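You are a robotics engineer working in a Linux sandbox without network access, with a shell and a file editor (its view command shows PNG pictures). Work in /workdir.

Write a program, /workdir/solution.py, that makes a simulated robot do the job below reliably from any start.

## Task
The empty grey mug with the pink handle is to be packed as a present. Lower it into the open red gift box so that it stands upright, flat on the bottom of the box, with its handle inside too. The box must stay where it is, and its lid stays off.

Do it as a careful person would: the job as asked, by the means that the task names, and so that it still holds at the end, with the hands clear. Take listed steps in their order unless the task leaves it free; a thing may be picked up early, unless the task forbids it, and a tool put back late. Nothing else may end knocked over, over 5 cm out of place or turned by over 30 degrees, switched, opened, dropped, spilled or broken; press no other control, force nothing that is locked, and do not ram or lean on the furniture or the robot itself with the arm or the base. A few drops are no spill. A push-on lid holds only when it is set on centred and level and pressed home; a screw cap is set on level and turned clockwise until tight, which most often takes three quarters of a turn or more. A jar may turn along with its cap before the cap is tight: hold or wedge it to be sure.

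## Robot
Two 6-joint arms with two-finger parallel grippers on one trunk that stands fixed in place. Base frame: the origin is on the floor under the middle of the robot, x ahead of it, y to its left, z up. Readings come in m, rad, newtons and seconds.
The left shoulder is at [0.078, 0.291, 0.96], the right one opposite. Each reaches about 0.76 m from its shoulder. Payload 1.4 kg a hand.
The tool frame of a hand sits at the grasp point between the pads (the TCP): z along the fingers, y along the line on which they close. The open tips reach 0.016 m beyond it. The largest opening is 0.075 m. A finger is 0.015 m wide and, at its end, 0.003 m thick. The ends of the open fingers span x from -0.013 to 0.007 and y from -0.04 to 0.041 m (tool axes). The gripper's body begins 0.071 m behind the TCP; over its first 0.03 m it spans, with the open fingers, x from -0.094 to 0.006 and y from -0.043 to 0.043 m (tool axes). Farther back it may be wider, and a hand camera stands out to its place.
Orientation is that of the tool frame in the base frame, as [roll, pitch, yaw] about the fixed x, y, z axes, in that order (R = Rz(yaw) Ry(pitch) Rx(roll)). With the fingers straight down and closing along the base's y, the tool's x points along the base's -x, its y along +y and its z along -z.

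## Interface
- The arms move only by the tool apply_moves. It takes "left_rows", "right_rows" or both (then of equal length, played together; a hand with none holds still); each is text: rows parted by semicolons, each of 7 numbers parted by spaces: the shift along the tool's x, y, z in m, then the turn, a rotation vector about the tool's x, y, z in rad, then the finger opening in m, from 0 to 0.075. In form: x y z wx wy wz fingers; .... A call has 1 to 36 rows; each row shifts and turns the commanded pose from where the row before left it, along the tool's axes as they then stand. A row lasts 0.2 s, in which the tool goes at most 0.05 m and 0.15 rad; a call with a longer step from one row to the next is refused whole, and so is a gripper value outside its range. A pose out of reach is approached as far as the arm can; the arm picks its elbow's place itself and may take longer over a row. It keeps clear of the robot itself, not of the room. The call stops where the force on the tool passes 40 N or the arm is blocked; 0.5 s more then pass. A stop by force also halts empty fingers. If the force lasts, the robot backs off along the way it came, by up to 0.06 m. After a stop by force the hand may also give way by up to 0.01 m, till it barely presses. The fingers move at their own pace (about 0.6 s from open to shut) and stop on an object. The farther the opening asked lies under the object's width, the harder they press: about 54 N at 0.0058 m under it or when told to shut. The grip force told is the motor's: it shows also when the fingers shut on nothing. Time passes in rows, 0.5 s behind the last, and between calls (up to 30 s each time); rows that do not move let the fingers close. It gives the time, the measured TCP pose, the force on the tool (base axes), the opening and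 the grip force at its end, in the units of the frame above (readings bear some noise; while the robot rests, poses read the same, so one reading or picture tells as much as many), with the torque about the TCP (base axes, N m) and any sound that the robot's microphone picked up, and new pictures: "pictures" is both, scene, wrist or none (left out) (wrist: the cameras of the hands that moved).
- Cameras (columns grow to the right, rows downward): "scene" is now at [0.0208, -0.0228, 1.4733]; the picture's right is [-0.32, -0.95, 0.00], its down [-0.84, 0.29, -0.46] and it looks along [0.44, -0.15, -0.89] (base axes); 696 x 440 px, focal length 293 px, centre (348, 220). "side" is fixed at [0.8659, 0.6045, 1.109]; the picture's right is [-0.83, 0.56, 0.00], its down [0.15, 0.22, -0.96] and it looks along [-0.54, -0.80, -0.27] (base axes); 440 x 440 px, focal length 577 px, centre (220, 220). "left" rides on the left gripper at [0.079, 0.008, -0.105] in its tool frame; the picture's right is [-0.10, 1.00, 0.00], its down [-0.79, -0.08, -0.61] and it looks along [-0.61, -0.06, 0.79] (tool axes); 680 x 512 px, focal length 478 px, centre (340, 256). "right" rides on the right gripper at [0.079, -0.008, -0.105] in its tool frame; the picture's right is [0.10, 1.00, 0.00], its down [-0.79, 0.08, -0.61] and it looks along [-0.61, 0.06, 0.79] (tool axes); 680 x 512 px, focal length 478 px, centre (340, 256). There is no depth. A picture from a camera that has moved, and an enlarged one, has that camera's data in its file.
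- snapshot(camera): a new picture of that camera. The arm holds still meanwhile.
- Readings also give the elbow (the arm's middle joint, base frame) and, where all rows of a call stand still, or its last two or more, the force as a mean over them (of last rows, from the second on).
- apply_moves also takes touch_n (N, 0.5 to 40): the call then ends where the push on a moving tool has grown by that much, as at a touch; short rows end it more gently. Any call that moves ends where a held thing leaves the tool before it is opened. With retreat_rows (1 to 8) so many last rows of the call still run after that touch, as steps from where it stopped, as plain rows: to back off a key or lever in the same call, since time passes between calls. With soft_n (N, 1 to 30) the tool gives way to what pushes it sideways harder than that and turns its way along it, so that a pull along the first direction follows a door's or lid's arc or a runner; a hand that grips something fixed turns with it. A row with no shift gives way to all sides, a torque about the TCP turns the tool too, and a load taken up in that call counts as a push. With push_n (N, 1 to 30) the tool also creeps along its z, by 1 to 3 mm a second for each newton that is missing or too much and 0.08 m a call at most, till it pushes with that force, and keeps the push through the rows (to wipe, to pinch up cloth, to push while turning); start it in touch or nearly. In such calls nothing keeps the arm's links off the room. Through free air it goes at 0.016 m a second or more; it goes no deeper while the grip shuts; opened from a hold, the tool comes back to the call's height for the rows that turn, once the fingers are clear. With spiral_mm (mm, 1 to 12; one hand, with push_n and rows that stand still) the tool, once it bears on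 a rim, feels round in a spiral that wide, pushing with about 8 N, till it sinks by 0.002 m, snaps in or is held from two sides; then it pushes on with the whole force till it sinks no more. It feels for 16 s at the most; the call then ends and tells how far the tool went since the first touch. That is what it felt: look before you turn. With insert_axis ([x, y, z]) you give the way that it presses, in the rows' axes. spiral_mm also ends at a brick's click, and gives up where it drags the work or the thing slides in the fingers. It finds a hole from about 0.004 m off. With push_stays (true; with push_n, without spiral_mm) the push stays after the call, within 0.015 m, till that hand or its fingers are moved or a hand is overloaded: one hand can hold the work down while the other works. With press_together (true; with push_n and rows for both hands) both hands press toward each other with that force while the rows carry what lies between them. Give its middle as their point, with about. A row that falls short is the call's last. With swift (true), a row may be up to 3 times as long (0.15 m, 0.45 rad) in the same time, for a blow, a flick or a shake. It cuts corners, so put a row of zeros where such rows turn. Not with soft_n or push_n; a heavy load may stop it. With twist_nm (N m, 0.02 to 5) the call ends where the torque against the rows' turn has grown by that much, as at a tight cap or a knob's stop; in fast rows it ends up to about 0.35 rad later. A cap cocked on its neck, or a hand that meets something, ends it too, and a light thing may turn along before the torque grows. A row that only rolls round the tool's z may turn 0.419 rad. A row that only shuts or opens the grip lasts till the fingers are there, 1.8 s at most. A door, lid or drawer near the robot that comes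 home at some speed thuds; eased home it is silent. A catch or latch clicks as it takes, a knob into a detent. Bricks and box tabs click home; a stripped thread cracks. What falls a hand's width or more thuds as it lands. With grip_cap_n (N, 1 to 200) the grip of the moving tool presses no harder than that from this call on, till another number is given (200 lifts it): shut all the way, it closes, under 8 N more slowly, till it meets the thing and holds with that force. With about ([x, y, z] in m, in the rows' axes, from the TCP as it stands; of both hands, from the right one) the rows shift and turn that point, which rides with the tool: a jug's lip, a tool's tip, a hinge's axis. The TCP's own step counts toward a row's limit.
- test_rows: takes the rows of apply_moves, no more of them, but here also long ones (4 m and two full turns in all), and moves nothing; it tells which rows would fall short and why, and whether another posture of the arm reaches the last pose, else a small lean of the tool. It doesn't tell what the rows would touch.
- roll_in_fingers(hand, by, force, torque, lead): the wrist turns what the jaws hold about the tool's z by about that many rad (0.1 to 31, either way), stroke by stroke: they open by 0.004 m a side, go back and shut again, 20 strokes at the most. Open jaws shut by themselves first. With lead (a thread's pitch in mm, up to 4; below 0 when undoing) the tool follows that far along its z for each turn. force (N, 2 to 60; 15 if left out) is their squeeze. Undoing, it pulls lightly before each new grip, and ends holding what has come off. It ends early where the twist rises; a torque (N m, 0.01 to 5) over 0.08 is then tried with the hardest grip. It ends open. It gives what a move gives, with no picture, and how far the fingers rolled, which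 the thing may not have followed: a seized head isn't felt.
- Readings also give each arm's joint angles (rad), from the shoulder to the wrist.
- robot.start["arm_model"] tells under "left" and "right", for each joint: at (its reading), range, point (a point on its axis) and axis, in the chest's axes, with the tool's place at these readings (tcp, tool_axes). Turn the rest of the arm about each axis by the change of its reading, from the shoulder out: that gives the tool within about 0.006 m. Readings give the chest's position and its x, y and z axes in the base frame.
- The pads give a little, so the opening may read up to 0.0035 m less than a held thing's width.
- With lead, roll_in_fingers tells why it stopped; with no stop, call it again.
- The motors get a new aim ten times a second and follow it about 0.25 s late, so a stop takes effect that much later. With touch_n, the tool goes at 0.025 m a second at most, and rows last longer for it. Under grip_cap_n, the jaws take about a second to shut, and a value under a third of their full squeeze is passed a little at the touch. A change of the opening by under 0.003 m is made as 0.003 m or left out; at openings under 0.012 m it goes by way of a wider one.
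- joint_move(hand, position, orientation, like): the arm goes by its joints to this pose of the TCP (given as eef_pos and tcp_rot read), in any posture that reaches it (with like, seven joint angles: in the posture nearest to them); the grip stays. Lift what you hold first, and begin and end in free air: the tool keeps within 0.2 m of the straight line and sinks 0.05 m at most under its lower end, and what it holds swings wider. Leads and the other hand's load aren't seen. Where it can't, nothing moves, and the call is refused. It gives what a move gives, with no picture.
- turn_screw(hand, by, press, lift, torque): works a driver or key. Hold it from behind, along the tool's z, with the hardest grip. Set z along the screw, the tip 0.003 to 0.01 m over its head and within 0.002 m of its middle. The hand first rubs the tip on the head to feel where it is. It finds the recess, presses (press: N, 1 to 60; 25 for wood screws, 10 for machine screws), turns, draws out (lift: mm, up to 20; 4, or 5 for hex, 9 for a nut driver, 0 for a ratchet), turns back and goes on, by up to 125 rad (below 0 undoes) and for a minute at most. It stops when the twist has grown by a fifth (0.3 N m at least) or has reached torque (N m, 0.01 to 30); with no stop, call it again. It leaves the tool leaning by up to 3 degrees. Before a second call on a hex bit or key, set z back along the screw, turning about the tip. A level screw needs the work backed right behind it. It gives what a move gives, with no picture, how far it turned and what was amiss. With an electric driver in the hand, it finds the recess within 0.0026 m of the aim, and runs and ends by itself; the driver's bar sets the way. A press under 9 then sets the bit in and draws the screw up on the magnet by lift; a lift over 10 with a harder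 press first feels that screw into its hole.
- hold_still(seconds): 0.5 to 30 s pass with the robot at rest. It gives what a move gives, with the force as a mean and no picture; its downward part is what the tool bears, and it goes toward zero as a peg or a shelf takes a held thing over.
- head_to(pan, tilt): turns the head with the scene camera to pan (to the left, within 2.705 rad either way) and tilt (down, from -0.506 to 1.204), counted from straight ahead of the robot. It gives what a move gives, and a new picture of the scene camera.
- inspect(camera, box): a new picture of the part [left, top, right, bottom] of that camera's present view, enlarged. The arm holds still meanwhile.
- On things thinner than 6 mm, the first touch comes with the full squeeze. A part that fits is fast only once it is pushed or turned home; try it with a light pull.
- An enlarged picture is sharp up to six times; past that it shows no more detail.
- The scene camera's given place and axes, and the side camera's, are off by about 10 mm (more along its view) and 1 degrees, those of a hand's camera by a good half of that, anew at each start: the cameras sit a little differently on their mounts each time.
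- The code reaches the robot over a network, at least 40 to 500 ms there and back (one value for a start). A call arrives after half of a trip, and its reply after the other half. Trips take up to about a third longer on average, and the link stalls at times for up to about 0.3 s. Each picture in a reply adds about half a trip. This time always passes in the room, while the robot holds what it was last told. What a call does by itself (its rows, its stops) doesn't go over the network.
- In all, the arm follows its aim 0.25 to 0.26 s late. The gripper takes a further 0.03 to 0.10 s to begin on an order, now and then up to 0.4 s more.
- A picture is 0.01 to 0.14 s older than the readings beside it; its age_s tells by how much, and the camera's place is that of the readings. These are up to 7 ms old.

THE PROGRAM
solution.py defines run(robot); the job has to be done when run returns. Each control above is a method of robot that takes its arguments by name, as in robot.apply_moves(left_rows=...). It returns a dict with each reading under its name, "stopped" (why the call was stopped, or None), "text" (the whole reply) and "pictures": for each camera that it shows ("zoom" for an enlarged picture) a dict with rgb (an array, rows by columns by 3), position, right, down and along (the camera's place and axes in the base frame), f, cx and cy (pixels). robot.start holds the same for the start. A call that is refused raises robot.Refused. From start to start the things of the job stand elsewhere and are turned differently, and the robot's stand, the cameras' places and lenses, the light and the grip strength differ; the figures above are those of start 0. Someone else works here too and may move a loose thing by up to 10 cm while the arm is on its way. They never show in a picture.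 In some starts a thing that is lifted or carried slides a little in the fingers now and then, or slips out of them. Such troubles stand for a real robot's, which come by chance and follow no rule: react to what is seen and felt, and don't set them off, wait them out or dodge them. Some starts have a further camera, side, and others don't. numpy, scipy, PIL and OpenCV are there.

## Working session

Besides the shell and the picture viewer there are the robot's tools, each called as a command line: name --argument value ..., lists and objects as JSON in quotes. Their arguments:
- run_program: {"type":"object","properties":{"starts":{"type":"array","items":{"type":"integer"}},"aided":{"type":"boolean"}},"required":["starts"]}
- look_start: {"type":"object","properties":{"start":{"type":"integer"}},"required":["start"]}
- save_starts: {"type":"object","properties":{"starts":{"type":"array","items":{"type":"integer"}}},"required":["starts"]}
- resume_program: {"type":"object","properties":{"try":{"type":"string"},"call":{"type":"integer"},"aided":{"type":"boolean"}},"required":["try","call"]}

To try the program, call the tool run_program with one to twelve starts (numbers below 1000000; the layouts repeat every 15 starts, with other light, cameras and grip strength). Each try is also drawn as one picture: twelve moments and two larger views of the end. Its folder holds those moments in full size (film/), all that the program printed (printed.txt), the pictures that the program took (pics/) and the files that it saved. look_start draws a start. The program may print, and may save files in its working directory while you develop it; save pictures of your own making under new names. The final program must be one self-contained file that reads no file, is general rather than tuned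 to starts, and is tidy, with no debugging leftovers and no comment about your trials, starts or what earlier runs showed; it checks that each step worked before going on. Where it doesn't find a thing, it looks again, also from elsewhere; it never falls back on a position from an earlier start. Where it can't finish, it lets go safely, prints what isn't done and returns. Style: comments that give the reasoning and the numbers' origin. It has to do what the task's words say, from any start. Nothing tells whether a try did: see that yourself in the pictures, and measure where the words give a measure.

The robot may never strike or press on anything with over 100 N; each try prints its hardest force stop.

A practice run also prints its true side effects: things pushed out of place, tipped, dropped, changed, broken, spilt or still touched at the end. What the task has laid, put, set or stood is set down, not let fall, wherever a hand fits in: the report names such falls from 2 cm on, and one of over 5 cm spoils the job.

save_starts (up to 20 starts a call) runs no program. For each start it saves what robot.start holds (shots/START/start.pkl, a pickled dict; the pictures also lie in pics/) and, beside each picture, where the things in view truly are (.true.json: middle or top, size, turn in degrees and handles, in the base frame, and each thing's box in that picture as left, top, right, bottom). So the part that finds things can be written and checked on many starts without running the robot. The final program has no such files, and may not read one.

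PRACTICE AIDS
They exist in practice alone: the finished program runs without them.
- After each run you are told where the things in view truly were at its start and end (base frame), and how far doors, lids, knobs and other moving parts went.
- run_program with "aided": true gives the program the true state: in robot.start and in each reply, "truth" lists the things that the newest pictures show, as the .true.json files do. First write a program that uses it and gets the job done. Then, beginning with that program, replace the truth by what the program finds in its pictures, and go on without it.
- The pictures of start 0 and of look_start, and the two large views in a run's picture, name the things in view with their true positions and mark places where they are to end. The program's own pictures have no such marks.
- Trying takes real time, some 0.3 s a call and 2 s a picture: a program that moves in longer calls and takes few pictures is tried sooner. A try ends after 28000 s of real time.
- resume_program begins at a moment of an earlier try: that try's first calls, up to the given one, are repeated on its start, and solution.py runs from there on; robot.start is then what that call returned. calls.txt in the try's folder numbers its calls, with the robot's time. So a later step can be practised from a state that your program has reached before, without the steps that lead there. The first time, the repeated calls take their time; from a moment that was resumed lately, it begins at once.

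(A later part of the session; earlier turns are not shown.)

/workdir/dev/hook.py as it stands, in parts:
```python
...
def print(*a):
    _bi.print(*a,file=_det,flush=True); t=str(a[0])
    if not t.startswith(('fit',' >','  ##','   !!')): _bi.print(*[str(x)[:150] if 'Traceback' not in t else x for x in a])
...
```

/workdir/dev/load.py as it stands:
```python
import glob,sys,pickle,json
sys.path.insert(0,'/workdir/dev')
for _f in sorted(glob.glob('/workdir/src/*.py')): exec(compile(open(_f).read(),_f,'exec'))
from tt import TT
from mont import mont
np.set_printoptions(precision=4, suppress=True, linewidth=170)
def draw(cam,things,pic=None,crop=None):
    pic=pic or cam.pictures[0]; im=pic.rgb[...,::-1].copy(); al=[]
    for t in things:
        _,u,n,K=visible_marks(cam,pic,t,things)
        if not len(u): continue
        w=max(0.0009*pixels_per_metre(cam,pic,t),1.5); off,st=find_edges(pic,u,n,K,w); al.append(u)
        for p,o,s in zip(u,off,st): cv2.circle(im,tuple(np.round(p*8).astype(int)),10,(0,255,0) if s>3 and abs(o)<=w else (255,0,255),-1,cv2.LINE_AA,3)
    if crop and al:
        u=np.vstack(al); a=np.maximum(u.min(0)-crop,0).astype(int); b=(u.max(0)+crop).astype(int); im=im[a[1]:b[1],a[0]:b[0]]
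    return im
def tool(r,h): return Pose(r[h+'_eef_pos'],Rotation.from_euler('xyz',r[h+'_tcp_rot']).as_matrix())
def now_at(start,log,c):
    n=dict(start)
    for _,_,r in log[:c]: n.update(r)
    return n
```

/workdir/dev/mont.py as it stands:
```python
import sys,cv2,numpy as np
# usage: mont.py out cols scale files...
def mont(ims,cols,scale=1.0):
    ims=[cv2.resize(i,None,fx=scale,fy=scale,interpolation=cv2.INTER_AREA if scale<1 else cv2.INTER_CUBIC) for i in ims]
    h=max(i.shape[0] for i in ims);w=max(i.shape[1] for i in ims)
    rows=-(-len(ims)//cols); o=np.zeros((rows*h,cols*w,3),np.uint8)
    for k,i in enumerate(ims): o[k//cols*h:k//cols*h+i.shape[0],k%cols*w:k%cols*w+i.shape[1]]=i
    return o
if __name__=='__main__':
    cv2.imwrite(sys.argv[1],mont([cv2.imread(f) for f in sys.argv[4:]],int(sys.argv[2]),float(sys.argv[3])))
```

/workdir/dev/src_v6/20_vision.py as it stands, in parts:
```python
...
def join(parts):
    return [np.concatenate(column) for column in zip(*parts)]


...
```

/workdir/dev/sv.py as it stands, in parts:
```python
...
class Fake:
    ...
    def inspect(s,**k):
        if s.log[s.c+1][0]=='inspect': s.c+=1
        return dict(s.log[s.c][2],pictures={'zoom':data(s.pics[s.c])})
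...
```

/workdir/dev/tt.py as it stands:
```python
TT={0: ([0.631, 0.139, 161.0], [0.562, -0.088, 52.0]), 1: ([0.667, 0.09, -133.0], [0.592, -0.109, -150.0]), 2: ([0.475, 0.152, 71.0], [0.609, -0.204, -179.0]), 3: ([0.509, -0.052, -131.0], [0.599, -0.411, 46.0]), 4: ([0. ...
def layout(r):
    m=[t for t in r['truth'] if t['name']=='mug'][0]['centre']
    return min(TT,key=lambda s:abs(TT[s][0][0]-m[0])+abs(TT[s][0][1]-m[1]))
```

View /tmp/m.png

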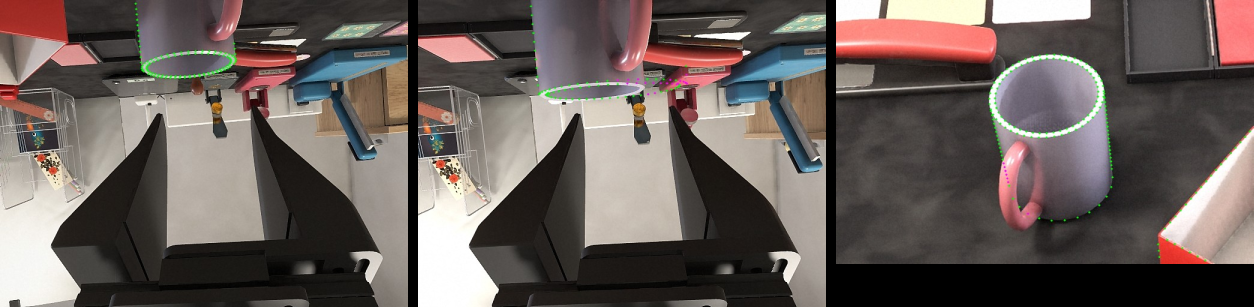

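```bash
cd /workdir && grep -A2 "locate_hand | [0-9.]*/[0-9][0-9] " runs/01[1-9]*/detail.txt runs/02[45]*/detail.txt | cut -c6-190; echo; grep -h "locate_hand" runs/01[2-9]*/detail.txt | sed 's/[][,]/ /g' | awk '{split($5,a,"/"); d=sqrt($8*$8+$9*$9+$10*$10); c=substr($2,2); second=(c-p==2); p=c; if(second && a[1]>0.72) print int(d)}' | sort -n | uniq -c | awk '{printf "%s:%s ",$2,$1}'; echo; for r in 012 013 014 019; do python3 dev/su.py "$r*" | awk '{if ($NF<25) print}' | cut -c1-250; done
```

```text
011_start16/detail.txt:fit012 c24 locate_hand | 0.88/33 | cam[-4.0, 1.0, 2.0] [-0.4, 0.6, 1.0]
011_start16/detail.txt- > take c30 t53 mug [593.0, 111.0, 750.0] inbox [121.6, 184.9, 1.0] yaw -144 lean 0.0 w 8.7 Fz 2.5 spare 37 TRUE mug [592.0, 100.0] y-134 tilt 1 foot -1 box [592.
011_start16/detail.txt- > lift c31 t55 mug [588.0, 110.0, 754.0] inbox [116.8, 186.4, 4.1] yaw -144 lean 1.3 w 8.4 Fz -2.2 spare 35 TRUE mug [589.0, 98.0] y-134 tilt 1 foot 0 box [592.0

011_start19/detail.txt:fit010 c22 locate_hand | 0.97/37 | cam[-3.0, -2.0, 0.0] [-0.3, 0.2, -1.3]
011_start19/detail.txt- > take c27 t55 mug [666.0, 11.0, 750.0] inbox [141.7, 90.1, 0.8] yaw -139 lean 0.0 w 9.4 Fz 1.6 spare 39 TRUE mug [672.0, -6.0] y-109 tilt 0 foot 0 box [653.0, -
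011_start19/detail.txt- > lift c28 t57 mug [663.0, 15.0, 757.0] inbox [142.2, 94.3, 7.2] yaw -139 lean 1.1 w 7.8 Fz -6.3 spare 37 TRUE mug [674.0, -6.0] y-106 tilt 1 foot 1 box [653.0, 

011_start19/detail.txt:fit016 c56 locate_hand | 0.87/30 | cam[8.0, 18.0, -4.0] [3.1, 2.5, 2.3]
011_start19/detail.txt- > take c62 t110 mug [603.0, 68.0, 751.0] inbox [143.2, 179.8, 1.1] yaw -122 lean 0.0 w 6.0 Fz 2.1 spare 79 TRUE mug [608.0, 48.0] y-77 tilt 1 foot -1 box [653.0,
011_start19/detail.txt- > lift c63 t113 mug [601.0, 65.0, 755.0] inbox [140.1, 179.5, 5.6] yaw -122 lean 1.1 w 5.9 Fz -7.6 spare 77 TRUE mug [608.0, 45.0] y-77 tilt 1 foot 0 box [653.0,

011_start20/detail.txt:fit006 c12 locate_hand | 1.00/36 | cam[-0.0, -3.0, -1.0] [-0.3, -0.4, -0.9]
011_start20/detail.txt- > take c16 t26 mug [597.0, 70.0, 750.0] inbox [-35.1, 207.8, 1.0] yaw 52 lean 0.0 w 8.6 Fz 2.9 spare 62 TRUE mug [619.0, 93.0] y35 tilt 1 foot 0 box [643.0, -128
011_start20/detail.txt- > lift c17 t28 mug [594.0, 66.0, 755.0] inbox [-38.6, 203.8, 5.0] yaw 52 lean 1.4 w 8.2 Fz -6.2 spare 60 TRUE mug [615.0, 91.0] y36 tilt 1 foot 0 box [643.0, -12

011_start25/detail.txt:fit018 c75 locate_hand | 0.94/31 | cam[1.0, 4.0, -1.0] [0.2, 0.0, 0.7]
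011_start25/detail.txt- > take c80 t126 mug [582.0, 17.0, 751.0] inbox [55.9, 189.4, 1.6] yaw -121 lean 0.0 w 8.7 Fz 1.6 spare 107 TRUE mug [594.0, 0.0] y-87 tilt 1 foot 0 box [703.0, -
011_start25/detail.txt- > lift c81 t128 mug [578.0, 14.0, 756.0] inbox [51.2, 190.7, 7.1] yaw -121 lean 1.3 w 8.4 Fz -5.7 spare 105 TRUE mug [591.0, -2.0] y-87 tilt 1 foot 1 box [703.0,

011_start29/detail.txt:fit006 c12 locate_hand | 0.94/31 | cam[6.0, 6.0, -3.0] [-0.1, -1.1, 1.4]
011_start29/detail.txt- > take c19 t31 mug [656.0, -13.0, 750.0] inbox [268.5, 11.5, 0.7] yaw -103 lean 0.0 w 8.3 Fz 0.3 spare 36 TRUE mug [683.0, -24.0] y-52 tilt 0 foot 0 box [546.0, 
011_start29/detail.txt- > lift c20 t34 mug [651.0, -14.0, 758.0] inbox [265.0, 14.5, 8.1] yaw -103 lean 1.4 w 8.0 Fz -4.0 spare 33 TRUE mug [680.0, -27.0] y-52 tilt 2 foot 2 box [546.0,

014_start63/detail.txt:fit006 c13 locate_hand | 0.41/88 | cam[-2.0, -9.0, -29.0] [1.6, -1.7, 1.1]
014_start63/detail.txt-  ## take trouble: the mug is no longer under the hand
014_start63/detail.txt-Starting over: the mug is no longer under the hand.

019_start74/detail.txt:fit012 c46 locate_hand | 0.22/82 | cam[-26.0, 38.0, -21.0] [1.4, -0.6, -11.9]
019_start74/detail.txt-  ## take trouble: the mug is no longer under the hand
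019_start74/detail.txt-Starting over: the mug is no longer under the hand.

0:1 1:6 2:5 3:1 4:4 5:9 6:6 7:3 8:5 9:2 10:5 11:3 12:1 13:1 14:4 16:4 17:3 18:1 20:1 21:1 22:1 
012_start31 boxmove 1@c91 yaw 0 | maxtilt 4 | first watch tilt 4 foot 133 | inside clear [11, 11] tilt [0, 0] | watches 5 minshare 0.86 w ['7.3', '8.1'] ['7.8'] spare 19
012_start34 boxmove 1@c108 yaw 0 | maxtilt 11 | first watch tilt 11 foot 131 | inside clear [10, 10] tilt [3, 0] | watches 5 minshare 0.86 w ['9.1', '8.5'] ['6.2'] spare 10
012_start38 boxmove 1@c62 yaw 0 | maxtilt 2 | first watch tilt 2 foot 140 | inside clear [12, 11] tilt [0, 0] | watches 5 minshare 0.92 w ['7.4'] ['7.3'] spare 16
014_start55 boxmove 1@c94 yaw 0 | maxtilt 7 | first watch tilt 7 foot 140 | inside clear [9, 11] tilt [0, 0] | watches 5 minshare 0.87 w ['7.7', '9.5'] ['7.9'] spare 14
014_start56 boxmove 1@c71 yaw 0 | maxtilt 3 | first watch tilt 3 foot 144 | inside clear [9, 9] tilt [1, 1] | watches 5 minshare 0.84 w ['8.0'] ['7.5'] spare 23
014_start57 boxmove 1@c109 yaw 0 | maxtilt 4 | first watch tilt 3 foot 129 | inside clear [11, 12, 13] tilt [0, 3, 1] | watches 6 minshare 0.80 w ['7.7', '6.9'] ['6.7'] spare 22
014_start60 boxmove 1@c92 yaw 0 | maxtilt 3 | first watch tilt 0 foot 145 | inside clear [12, 12] tilt [1, 0] | watches 5 minshare 0.81 w ['7.0', '8.6'] ['8.2'] spare 23
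014_start61 boxmove 1@c57 yaw 0 | maxtilt 4 | first watch tilt 4 foot 135 | inside clear [9, 9] tilt [0, 0] | watches 5 minshare 0.88 w ['7.8'] ['7.6'] spare 7
019_start64 boxmove 1@c104 yaw 0 | maxtilt 4 | first watch tilt 3 foot 144 | inside clear [12, 12] tilt [0, 1] | watches 5 minshare 0.91 w ['8.8', '8.8'] ['8.5'] spare 24
```

```bash
cd /workdir/runs/020_start212/pics && python3 ../../../dev/mont.py /tmp/m.png 5 0.42 027_zoom.png 028_right.png 030_right.png 044_zoom.png 052_right.png 074_zoom.png 079_zoom.png 084_zoom.png 092_zoom.png 099_zoom.png 075_left.png 080_left.png 086_left.png 093_left.png 100_left.png 104_zoom.png 111_zoom.png 105_left.png 112_left.png 150_zoom.png; cd /workdir; grep -h "post_watcher" runs/01[2-9]*/detail.txt | grep ^fit | awk '{print $5}' | cut -d/ -f2 | sort -n | head -12 | tr '\n' ' '; grep -h " watch |" runs/01[2-9]*/detail.txt | awk -F'|' '{print $3}' | sed 's/ p\[.*//' | awk '{s=0; for(i=1;i<=NF;i++){split($i,a,"/"); s+=a[2]} print s}' | sort -n | head -12 | tr '\n' ' '
```

```text
104 105 108 108 108 108 109 109 109 109 110 111 61 65 71 75 76 79 80 80 81 82 84 88 
```

View /tmp/m.png

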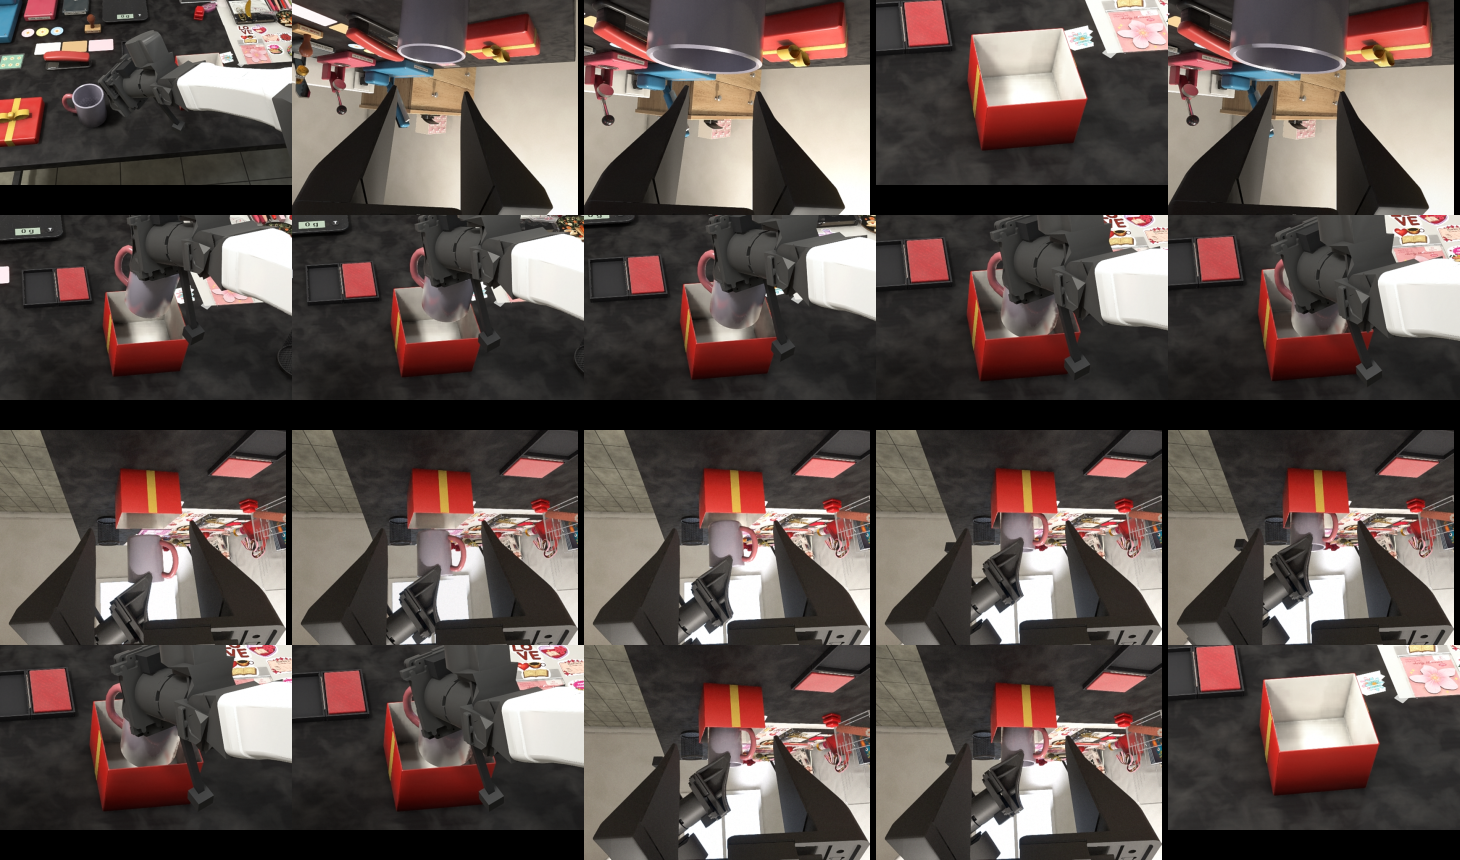

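resume_program --try "020_start212" --call 34 --aided true

```text
start 212: the program ran to its end; ended at 159 s after 66 calls; force stops 0; side effects: none; picture: runs/027_start212/film.png
truly, at the start (base frame, m): mug middle [0.475, 0.152, 0.8], turned 71.0 degrees; gift box middle [0.609, -0.204, 0.798], turned -179.0 degrees; box lid middle [0.54, 0.33, 0.776], turned -90.0 degrees; pen pot middle [0.54, -0.501, 0.799], turned -90.0 degrees
truly, at the end (base frame, m): mug middle [0.622, -0.201, 0.804], turned 35.0 degrees; pen pot middle [0.54, -0.501, 0.799], turned -90.0 degrees; box lid middle [0.54, 0.33, 0.776], turned -90.0 degrees
truly, parts that move: stapler arm turns from 0 (shut) to 9 (open) degrees: -0 at the start, -0 to -0 on the way, -0 at the end; ink pad lid turns from 0 (shut) to 180 (open) degrees: 180 at the start, 180 to 180 on the way, 180 at the end; kitchen scale tare button slides from 0 (shut) to 2 (open) mm: -0 at the start, -0 to -0 on the way, -0 at the end; punch button slides from 0 (shut) to 6 (open) mm: -0 at the start, -0 to -0 on the way, -0 at the end
Done: the mug stands in the box, handle inside, and the hands are clear.
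calls 66 cpu 7
```

```bash
cd /workdir && grep -E "watch|steer|plan|take|carry" runs/027_start212/detail.txt | cut -c1-250; sed -n '70,95p' runs/020_start212/calls.txt | tr '\n' ';'; cat runs/020_start212/pics/093_left.json | tr -d '\n ' | cut -c1-600
```

```text
 > plan cost 8.3 right side 1 tilt 56 swing 4 handle 34 play 12.6
 > take c16 t82 mug [545.0, 106.0, 750.0] inbox [-60.8, 315.6, 1.0] yaw 77 lean 0.0 w 8.5 Fz 2.4 spare 62 TRUE mug [555.0, 131.0] y60 tilt 0 foot 0 box [609.0, -204.0] y-179 clear -334
 > carry c19 t89 mug [588.0, -37.0, 778.0] inbox [-18.5, 172.4, 28.4] yaw 64 lean 1.3 w 7.5 Fz -4.1 spare 98 off [-1.7, 7.1, 2.5] TRUE mug [605.0, -12.0] y49 tilt 2 foot 26 box [609.0, -204.0] y-179 clear -188
 > carry c21 t94 mug [596.0, -205.0, 881.0] inbox [-11.9, 4.3, 131.2] yaw 43 lean 1.8 w 7.4 Fz -2.6 spare 103 off [-2.8, 11.7, -1.0] TRUE mug [621.0, -190.0] y29 tilt 3 foot 130 box [609.0, -204.0] y-179 clear -1
fit007 c23 post_watcher | 0.79/124 | cam[5.0, -7.0, 6.0] [2.6, 0.4, -1.4]
fit008 c25 post_watcher | 0.81/124 | cam[0.0, -3.0, 0.0] [-0.0, -0.1, -0.3]
fit009 c27 watch | 0.95/88 0.81/124 p[607.6, -209.6, 749.5] y0 l0.0 d[-0.0, -0.0, 0.0] | 0.89/19 0.87/100 p[605.8, -203.3, 882.1] y49 l3.0 d[9.7, 3.9, 0.7] | cam[-0.0, 1.0, -1.0] [-0.1, -0.0, 0.0]
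 > watch c27 t102 mug [606.0, -203.0, 882.0] inbox [-1.7, 6.3, 132.6] yaw 49 lean 3.0 w 7.4 Fz -3.3 spare 104 TRUE mug [622.0, -191.0] y29 tilt 3 foot 130 box [609.0, -204.0] y-179 clear -0
 > steer c33 t111 mug [599.0, -217.0, 868.0] inbox [-8.8, -7.7, 118.9] yaw 45 lean 0.1 w 7.4 Fz -3.3 spare 106 off [-0.4, 0.5, -1.3] TRUE mug [617.0, -205.0] y24 tilt 1 foot 118 box [609.0, -204.0] y-179 clear 12
fit010 c35 watch | 0.99/91 0.80/112 p[607.7, -209.6, 749.5] y0 l0.0 d[0.1, -0.0, 0.0] | 0.96/24 0.83/99 p[599.9, -218.3, 867.6] y44 l0.5 d[1.0, -1.0, -0.7] | cam[0.0, -1.0, -0.0] [0.2, 0.2, -0.0]
 > watch c35 t111 mug [600.0, -218.0, 868.0] inbox [-7.9, -8.6, 118.1] yaw 44 lean 0.5 w 7.4 Fz -3.3 spare 106 TRUE mug [617.0, -205.0] y24 tilt 1 foot 118 box [609.0, -204.0] y-179 clear 12
 > steer c37 t115 mug [600.0, -219.0, 852.0] inbox [-7.9, -9.1, 102.6] yaw 45 lean 0.2 w 7.4 Fz -1.0 spare 112 off [0.6, -0.9, 0.4] TRUE mug [617.0, -206.0] y25 tilt 1 foot 103 box [609.0, -204.0] y-179 clear 11
fit011 c39 watch | 0.89/90 0.78/108 p[607.5, -209.5, 749.5] y0 l0.0 d[-0.2, 0.1, -0.0] | 0.89/19 0.82/97 p[600.0, -219.1, 853.4] y46 l1.1 d[0.1, -0.4, 1.2] | cam[1.0, 0.0, -0.0] [0.1, 0.3, -0.0]
 > watch c39 t115 mug [600.0, -219.0, 853.0] inbox [-7.5, -9.6, 103.8] yaw 45 lean 1.1 w 7.4 Fz -1.0 spare 112 TRUE mug [617.0, -206.0] y25 tilt 1 foot 102 box [609.0, -204.0] y-179 clear 11
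 > steer c43 t123 mug [598.0, -219.0, 813.0] inbox [-9.4, -9.6, 63.8] yaw 45 lean 0.4 w 7.2 Fz -1.7 spare 128 off [-1.0, -1.4, -0.2] TRUE mug [615.0, -204.0] y25 tilt 3 foot 62 box [609.0, -204.0] y-179 clear 11
fit012 c45 watch | 0.89/81 0.78/108 p[606.6, -209.2, 749.5] y0 l0.0 d[-0.8, 0.3, -0.0] | 1.00/10 0.82/98 p[596.3, -218.3, 812.8] y44 l1.4 d[-1.8, 0.8, -0.5] | cam[1.0, 1.0, -0.0] [0.0, 0.3, -0.1]
 > watch c45 t123 mug [596.0, -218.0, 813.0] inbox [-10.4, -9.1, 63.3] yaw 44 lean 1.4 w 7.2 Fz -1.7 spare 128 TRUE mug [615.0, -204.0] y25 tilt 3 foot 60 box [609.0, -204.0] y-179 clear 11
 > steer c48 t128 mug [599.0, -217.0, 776.0] inbox [-7.5, -7.5, 26.4] yaw 45 lean 0.2 w 7.2 Fz -0.3 spare 141 off [0.8, 0.8, 0.4] TRUE mug [617.0, -202.0] y26 tilt 2 foot 25 box [609.0, -204.0] y-179 clear 12
fit013 c50 watch | 0.91/56 0.72/108 p[606.3, -209.2, 749.5] y-0 l0.0 d[-0.3, 0.0, -0.0] | 1.00/1 0.88/60 p[598.5, -215.9, 777.1] y44 l1.2 d[-0.7, 0.9, 1.2] | cam[2.0, 1.0, -0.0] [0.1, 0.3, -0.2]
 > watch c50 t128 mug [598.0, -216.0, 777.0] inbox [-7.9, -6.7, 27.6] yaw 44 lean 1.2 w 7.2 Fz -0.3 spare 141 TRUE mug [617.0, -202.0] y26 tilt 2 foot 25 box [609.0, -204.0] y-179 clear 12
70 113.7 s snapshot;71 115.8 s apply_moves;72 117.2 s apply_moves;73 118.6 s apply_moves;74 119.6 s apply_moves;75 119.9 s inspect;76 120.3 s snapshot;77 122.8 s apply_moves;78 123.8 s apply_moves;79 124.8 s apply_moves;80 125.9 s apply_moves;81 126.2 s inspect;82 126.6 s snapshot;83 129.1 s apply_moves;84 130.1 s apply_moves;85 131.1 s apply_moves;86 131.5 s inspect;87 131.9 s snapshot;88 134.3 s apply_moves;89 135.3 s apply_moves;90 136.5 s apply_moves;91 137.5 s apply_moves;92 137.8 s inspect;93 138.3 s snapshot;94 145.6 s apply_moves;95 146.8 s apply_moves;{"position":[0.4907,0.2233,0.9806],"right":[0.9654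,0.2576,0.0406],"down":[0.0063,-0.1786,0.9839],"along":[0.2607,-0.9496,-0.1741],"f":478.0,"cx":340.0,"cy":256.0,"age_s":0.016}
```

```bash
cd /workdir && head -3 runs/025_start212/detail.txt | cut -c1-150; grep -m1 survey.packed runs/025_start212/detail.txt; grep -m1 "> take" runs/025_start212/detail.txt; sed -n '24,34p' runs/020_start212/calls.txt | tr '\n' ';'; cat > solution.py <<'E'
def run(robot):
    s=robot.start
    for k in ('right_eef_pos','right_tcp_rot','right_wrist_force','right_joint angles','right_grip_width'): print(k,s.get(k))
    robot.snapshot(camera='right'); r=robot.inspect(camera='scene',box=[200,150,400,280]); print([(t['name'],t.get('centre'),t.get('tilt')) for t in r['truth'] if t['name']=='mug'])
E
```

```text
fit mount 0.95 [15.0, 2.3, -8.8]
fit mount 0.98 [-0.1, 2.6, 7.7]
fit001 c4 find_box | 1.00/124 p[614.2, -207.6, 756.0] y0 l0.5 d[-5.8, 0.4, 6.0]
 > survey packed False ('mug', [0.555, 0.13, 0.8], 58.0, 0, 0.75)
 > take c17 t53 mug [545.0, 105.0, 750.0] inbox [-60.8, 315.6, 1.0] yaw 77 lean 0.0 w 9.6 Fz -0.1 spare 63 TRUE mug [554.0, 127.0] y53 tilt 1 foot 0 box [609.0, -204.0] y-179 clear -328
24 43.0 s apply_moves;25 43.3 s snapshot;26 45.2 s apply_moves;27 46.1 s apply_moves;28 48.1 s apply_moves;29 49.1 s apply_moves;30 50.3 s apply_moves;31 51.3 s apply_moves;32 53.3 s apply_moves;33 54.9 s apply_moves;34 60.5 s apply_moves;
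```

resume_program --try "020_start212" --call 30 --aided true

```text
start 212: the program ran to its end; ended at 51 s after 2 calls; force stops 0; side effects: none; picture: runs/028_start212/film.png
truly, at the start (base frame, m): mug middle [0.475, 0.152, 0.8], turned 71.0 degrees; gift box middle [0.609, -0.204, 0.798], turned -179.0 degrees; box lid middle [0.54, 0.33, 0.776], turned -90.0 degrees; pen pot middle [0.54, -0.501, 0.799], turned -90.0 degrees
truly, at the end (base frame, m): mug middle [0.555, 0.13, 0.8], turned 58.0 degrees; box lid middle [0.54, 0.33, 0.776], turned -90.0 degrees; stapler arm middle [0.755, 0.198, 0.791], turned to -0.0 degrees (shut 0.0, open 9.0); stapler middle [0.755, 0.2, 0.766], turned -90.0 degrees; ink pad lid middle [0.79, -0.013, 0.754], turned to 180.0 degrees (shut 0.0, open 180.0); gift card middle [0.845, 0.096, 0.75], turned -90.0 degrees; gift card middle [0.845, 0.188, 0.75], turned -90.0 degrees; gift box middle [0.609, -0.204, 0.798], turned -179.0 degrees; ink pad middle [0.79, -0.086, 0.757], turned 0.0 degrees; gift card middle [0.845, 0.28, 0.75], turned -90.0 degrees; sticker packet middle [0.79, 0.405, 0.751], turned -90.0 degrees; rubber stamp middle [0.925, 0.125, 0.784], turned -90.0 degrees; badge blank middle [0.93, 0.256, 0.752], turned -90.0 degrees
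truly, parts that move: stapler arm turns from 0 (shut) to 9 (open) degrees: -0 at the start, -0 to -0 on the way, -0 at the end; ink pad lid turns from 0 (shut) to 180 (open) degrees: 180 at the start, 180 to 180 on the way, 180 at the end
right_eef_pos [0.5194, 0.1369, 0.8375]
right_tcp_rot [3.13, 0.949, -2.239]
right_wrist_force [2.4, 2.0, 1.4]
right_joint angles [0.726, 0.949, 0.0, 1.269, -0.017, 1.415, -0.103]
right_grip_width 0.045
[('mug', [0.555, 0.13, 0.8], 0)]
```

```bash
cd /workdir && cat > dev/st.py <<'E'
exec(open('dev/load.py').read())
for d in sorted(glob.glob('runs/'+sys.argv[1])):
    start,log=pickle.load(open(d+'/log.pkl','rb'))
    for c,(n,k,r) in enumerate(log):
        if n!='apply_moves': continue
        h='left' if 'left_rows' in k else 'right'
        rows=lambda k:np.array([[float(v) for v in x.split()] for x in k[h+'_rows'].split(';')])
        if rows(k)[0,6]==0 and log[c-1][0]=='apply_moves' and rows(log[c-1][1])[0,6]>0.04:
            i=c-1
            while log[i-1][0]=='apply_moves': i-=1
            s=''
            for j in range(i,c):
                a=tool(now_at(start,log,j),h); b=tool(now_at(start,log,j+1),h); cmd=a.R@rows(log[j][1])[:,:3].sum(0)
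                s+=' [%s>%s]'%(','.join('%.0f'%v for v in cmd*1e3),','.join('%.0f'%v for v in (b.p-a.p-cmd)*1e3))
            print(d[5:],s,np.round(b.p*1e3,1))
E
python3 dev/st.py '02[4-7]*'; python3 dev/st.py '019*' | cut -c1-200
```

```text
024_start210  [1,-32,3>2,-1,2] [-2,1,-2>-0,1,-3] [0,-1,3>-0,1,-4] [0,-1,-40>1,-2,9] [-1,2,-9>-0,-1,-1] [621.2 102.5 848. ]
024_start212  [0,33,2>-2,-1,-2] [2,1,2>1,0,-0] [-1,-0,-48>2,3,6] [-2,-3,-6>1,1,-0] [476.4  78.7 838.9]
025_start212  [1,35,2>-1,0,-1] [1,-1,-42>2,3,5] [-2,-3,-5>-1,-0,-4] [1,0,4>-0,-0,-3] [0,0,3>-0,-2,-4] [524.1 138.9 837.6]
026_start210  [24,37,12>1,-2,-10] [-0,1,11>1,-1,-1] [-1,1,-41>2,-1,16] [-2,1,-16>2,0,3] [-2,-0,-3>1,0,2] [-1,-0,-2>1,-0,2] [614.6 123.6 863. ]
026_start210  [29,20,3>-3,0,-2] [3,0,3>2,0,1] [-2,-0,-1>2,0,1] [-2,-0,-44>0,-0,5] [-0,0,-5>0,1,-1] [688.2 115.5 849.3]
026_start210  [27,23,4>0,-2,1] [-0,2,-44>4,-1,4] [-4,1,-4>1,1,-1] [560.3 115.9 849.3]
027_start212  [1,35,4>-1,-2,-1] [1,2,2>1,0,-0] [-1,-0,-43>2,3,7] [-2,-3,-7>0,1,0] [524.6 142.9 842.2]
019_start64  [31,28,-8>1,-1,5] [0,0,-3>-0,-0,-1] [0,0,-40>-1,1,1] [733.6  76.8 853.2]
019_start64  [41,-23,3>-1,1,-0] [2,0,1>1,1,1] [-1,-1,-45>2,1,5] [-3,-1,-5>1,1,-1] [633.6 -10.9 846.9]
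019_start65  [5,36,-6>2,-2,-2] [-2,2,2>1,2,-2] [-1,-2,2>-0,1,-5] [0,-1,-37>-1,1,14] [1,-0,-14>-1,-0,-3] [1,0,3>-0,-0,-3] [0,0,3>-1,-1,-3] [577.9 117.9 852.5]
019_start66  [31,26,5>-2,-0,1] [2,0,-52>4,-1,5] [-4,1,-5>-1,0,-7] [1,-0,7>-0,0,-3] [0,-0,3>1,0,-2] [640.7 158.5 851.3]
019_start66  [34,-2,5>-2,0,-1] [2,-1,2>-1,0,-1] [1,-0,-48>2,3,8] [-2,-3,-8>-0,1,-0] [550.8   9.8 854.1]
019_start67  [3,34,2>0,-5,-1] [0,5,2>-0,1,-1] [-0,-1,-42>3,4,7] [-3,-4,-7>-0,1,-1] [475.5 178.  839. ]
019_start68  [39,-3,5>-1,-0,-1] [0,0,2>3,-2,2] [-3,2,-2>2,0,-1] [-2,-0,-43>-1,1,7] [1,-1,-7>-1,1,-3] [1,-1,3>-0,1,-2] [0,-1,2>0,-1,-2] [601.9  72.5 830.3]
019_start69  [34,-23,4>-2,-0,-1] [2,1,1>2,1,2] [-2,-1,-2>2,1,-0] [-2,-1,-47>-1,-1,3] [1,1,-3>-2,-2,-6] [2,2,6>-0,-0,-3] [0,0,3>1,-1,-2] [577.1   5.  851.1]
019_start69  [33,-21,4>0,-0,2] [-0,-0,-46>2,1,3] [-2,-1,-3>-0,-1,-2] [590.5   8.9 852.9]
019_start70  [29,28,4>-2,-0,-2] [2,-0,2>1,-1,-0] [-1,1,-47>3,-0,7] [-3,0,-7>1,0,-1] [681.5 114.3 842.9]
019_start70  [35,-14,-10>0,2,3] [0,-2,-2>1,0,-1] [-1,-0,-40>0,0,2] [612.4 -32.6 859.1]
019_start70  [36,-21,-9>2,1,5] [-1,-1,-3>1,1,1] [-1,-1,-41>2,-0,0] [647.6  -6.8 857.6]
019_start71  [8,-33,4>-1,1,-4] [2,-1,5>-0,-0,-3] [0,0,3>1,-1,-2] [-1,1,-43>6,-3,12] [-6,3,-12>-0,1,-1] [541.  101.2 849.4]
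019_start72  [1,39,2>-3,2,-3] [4,-2,4>2,3,1] [-2,-3,-1>0,1,-3] [-0,-1,-42>-1,-0,8] [1,0,-8>-3,-2,-5] [3,2,5>1,0,-0] [578.5  42.8 841.8]
019_start73  [37,-23,5>-0,-0,2] [1,1,-46>3,1,5] [-3,-1,-5>0,-0,-2] [-0,0,2>-1,-0,-3] [1,0,4>-1,-0,-3] [615.8   8.5 844.2]
019_start74  [10,31,-2>-0,1,1] [0,-1,-43>1,2,5] [-1,-2,-5>2,1,3] [-2,-1,-3>1,-0,-1] [666.4  26.8 840.6]
019_start74  [29,-26,-1>-0,1,3] [0,-1,-2>1,-0,0] [-1,0,-42>0,-2,1] [641.8 -41.5 842.7]
019_start76  [27,18,7>-4,-3,1] [3,3,-1>1,-0,1] [-1,1,-53>4,2,5] [-4,-2,-5>1,2,0] [-1,-2,-0>-2,-0,-4] [2,0,4>-1,1,-2] [618.5 181.5 838.2]
019_start76  [32,-27,-3>1,-0,-2] [-0,1,2>-0,1,-3] [0,-1,3>0,-0,-3] [-0,0,-39>2,1,11] [-2,-1,-11>-1,0,-2] [1,-0,2>-0,0,-2] [615.   29.  835.5]
```

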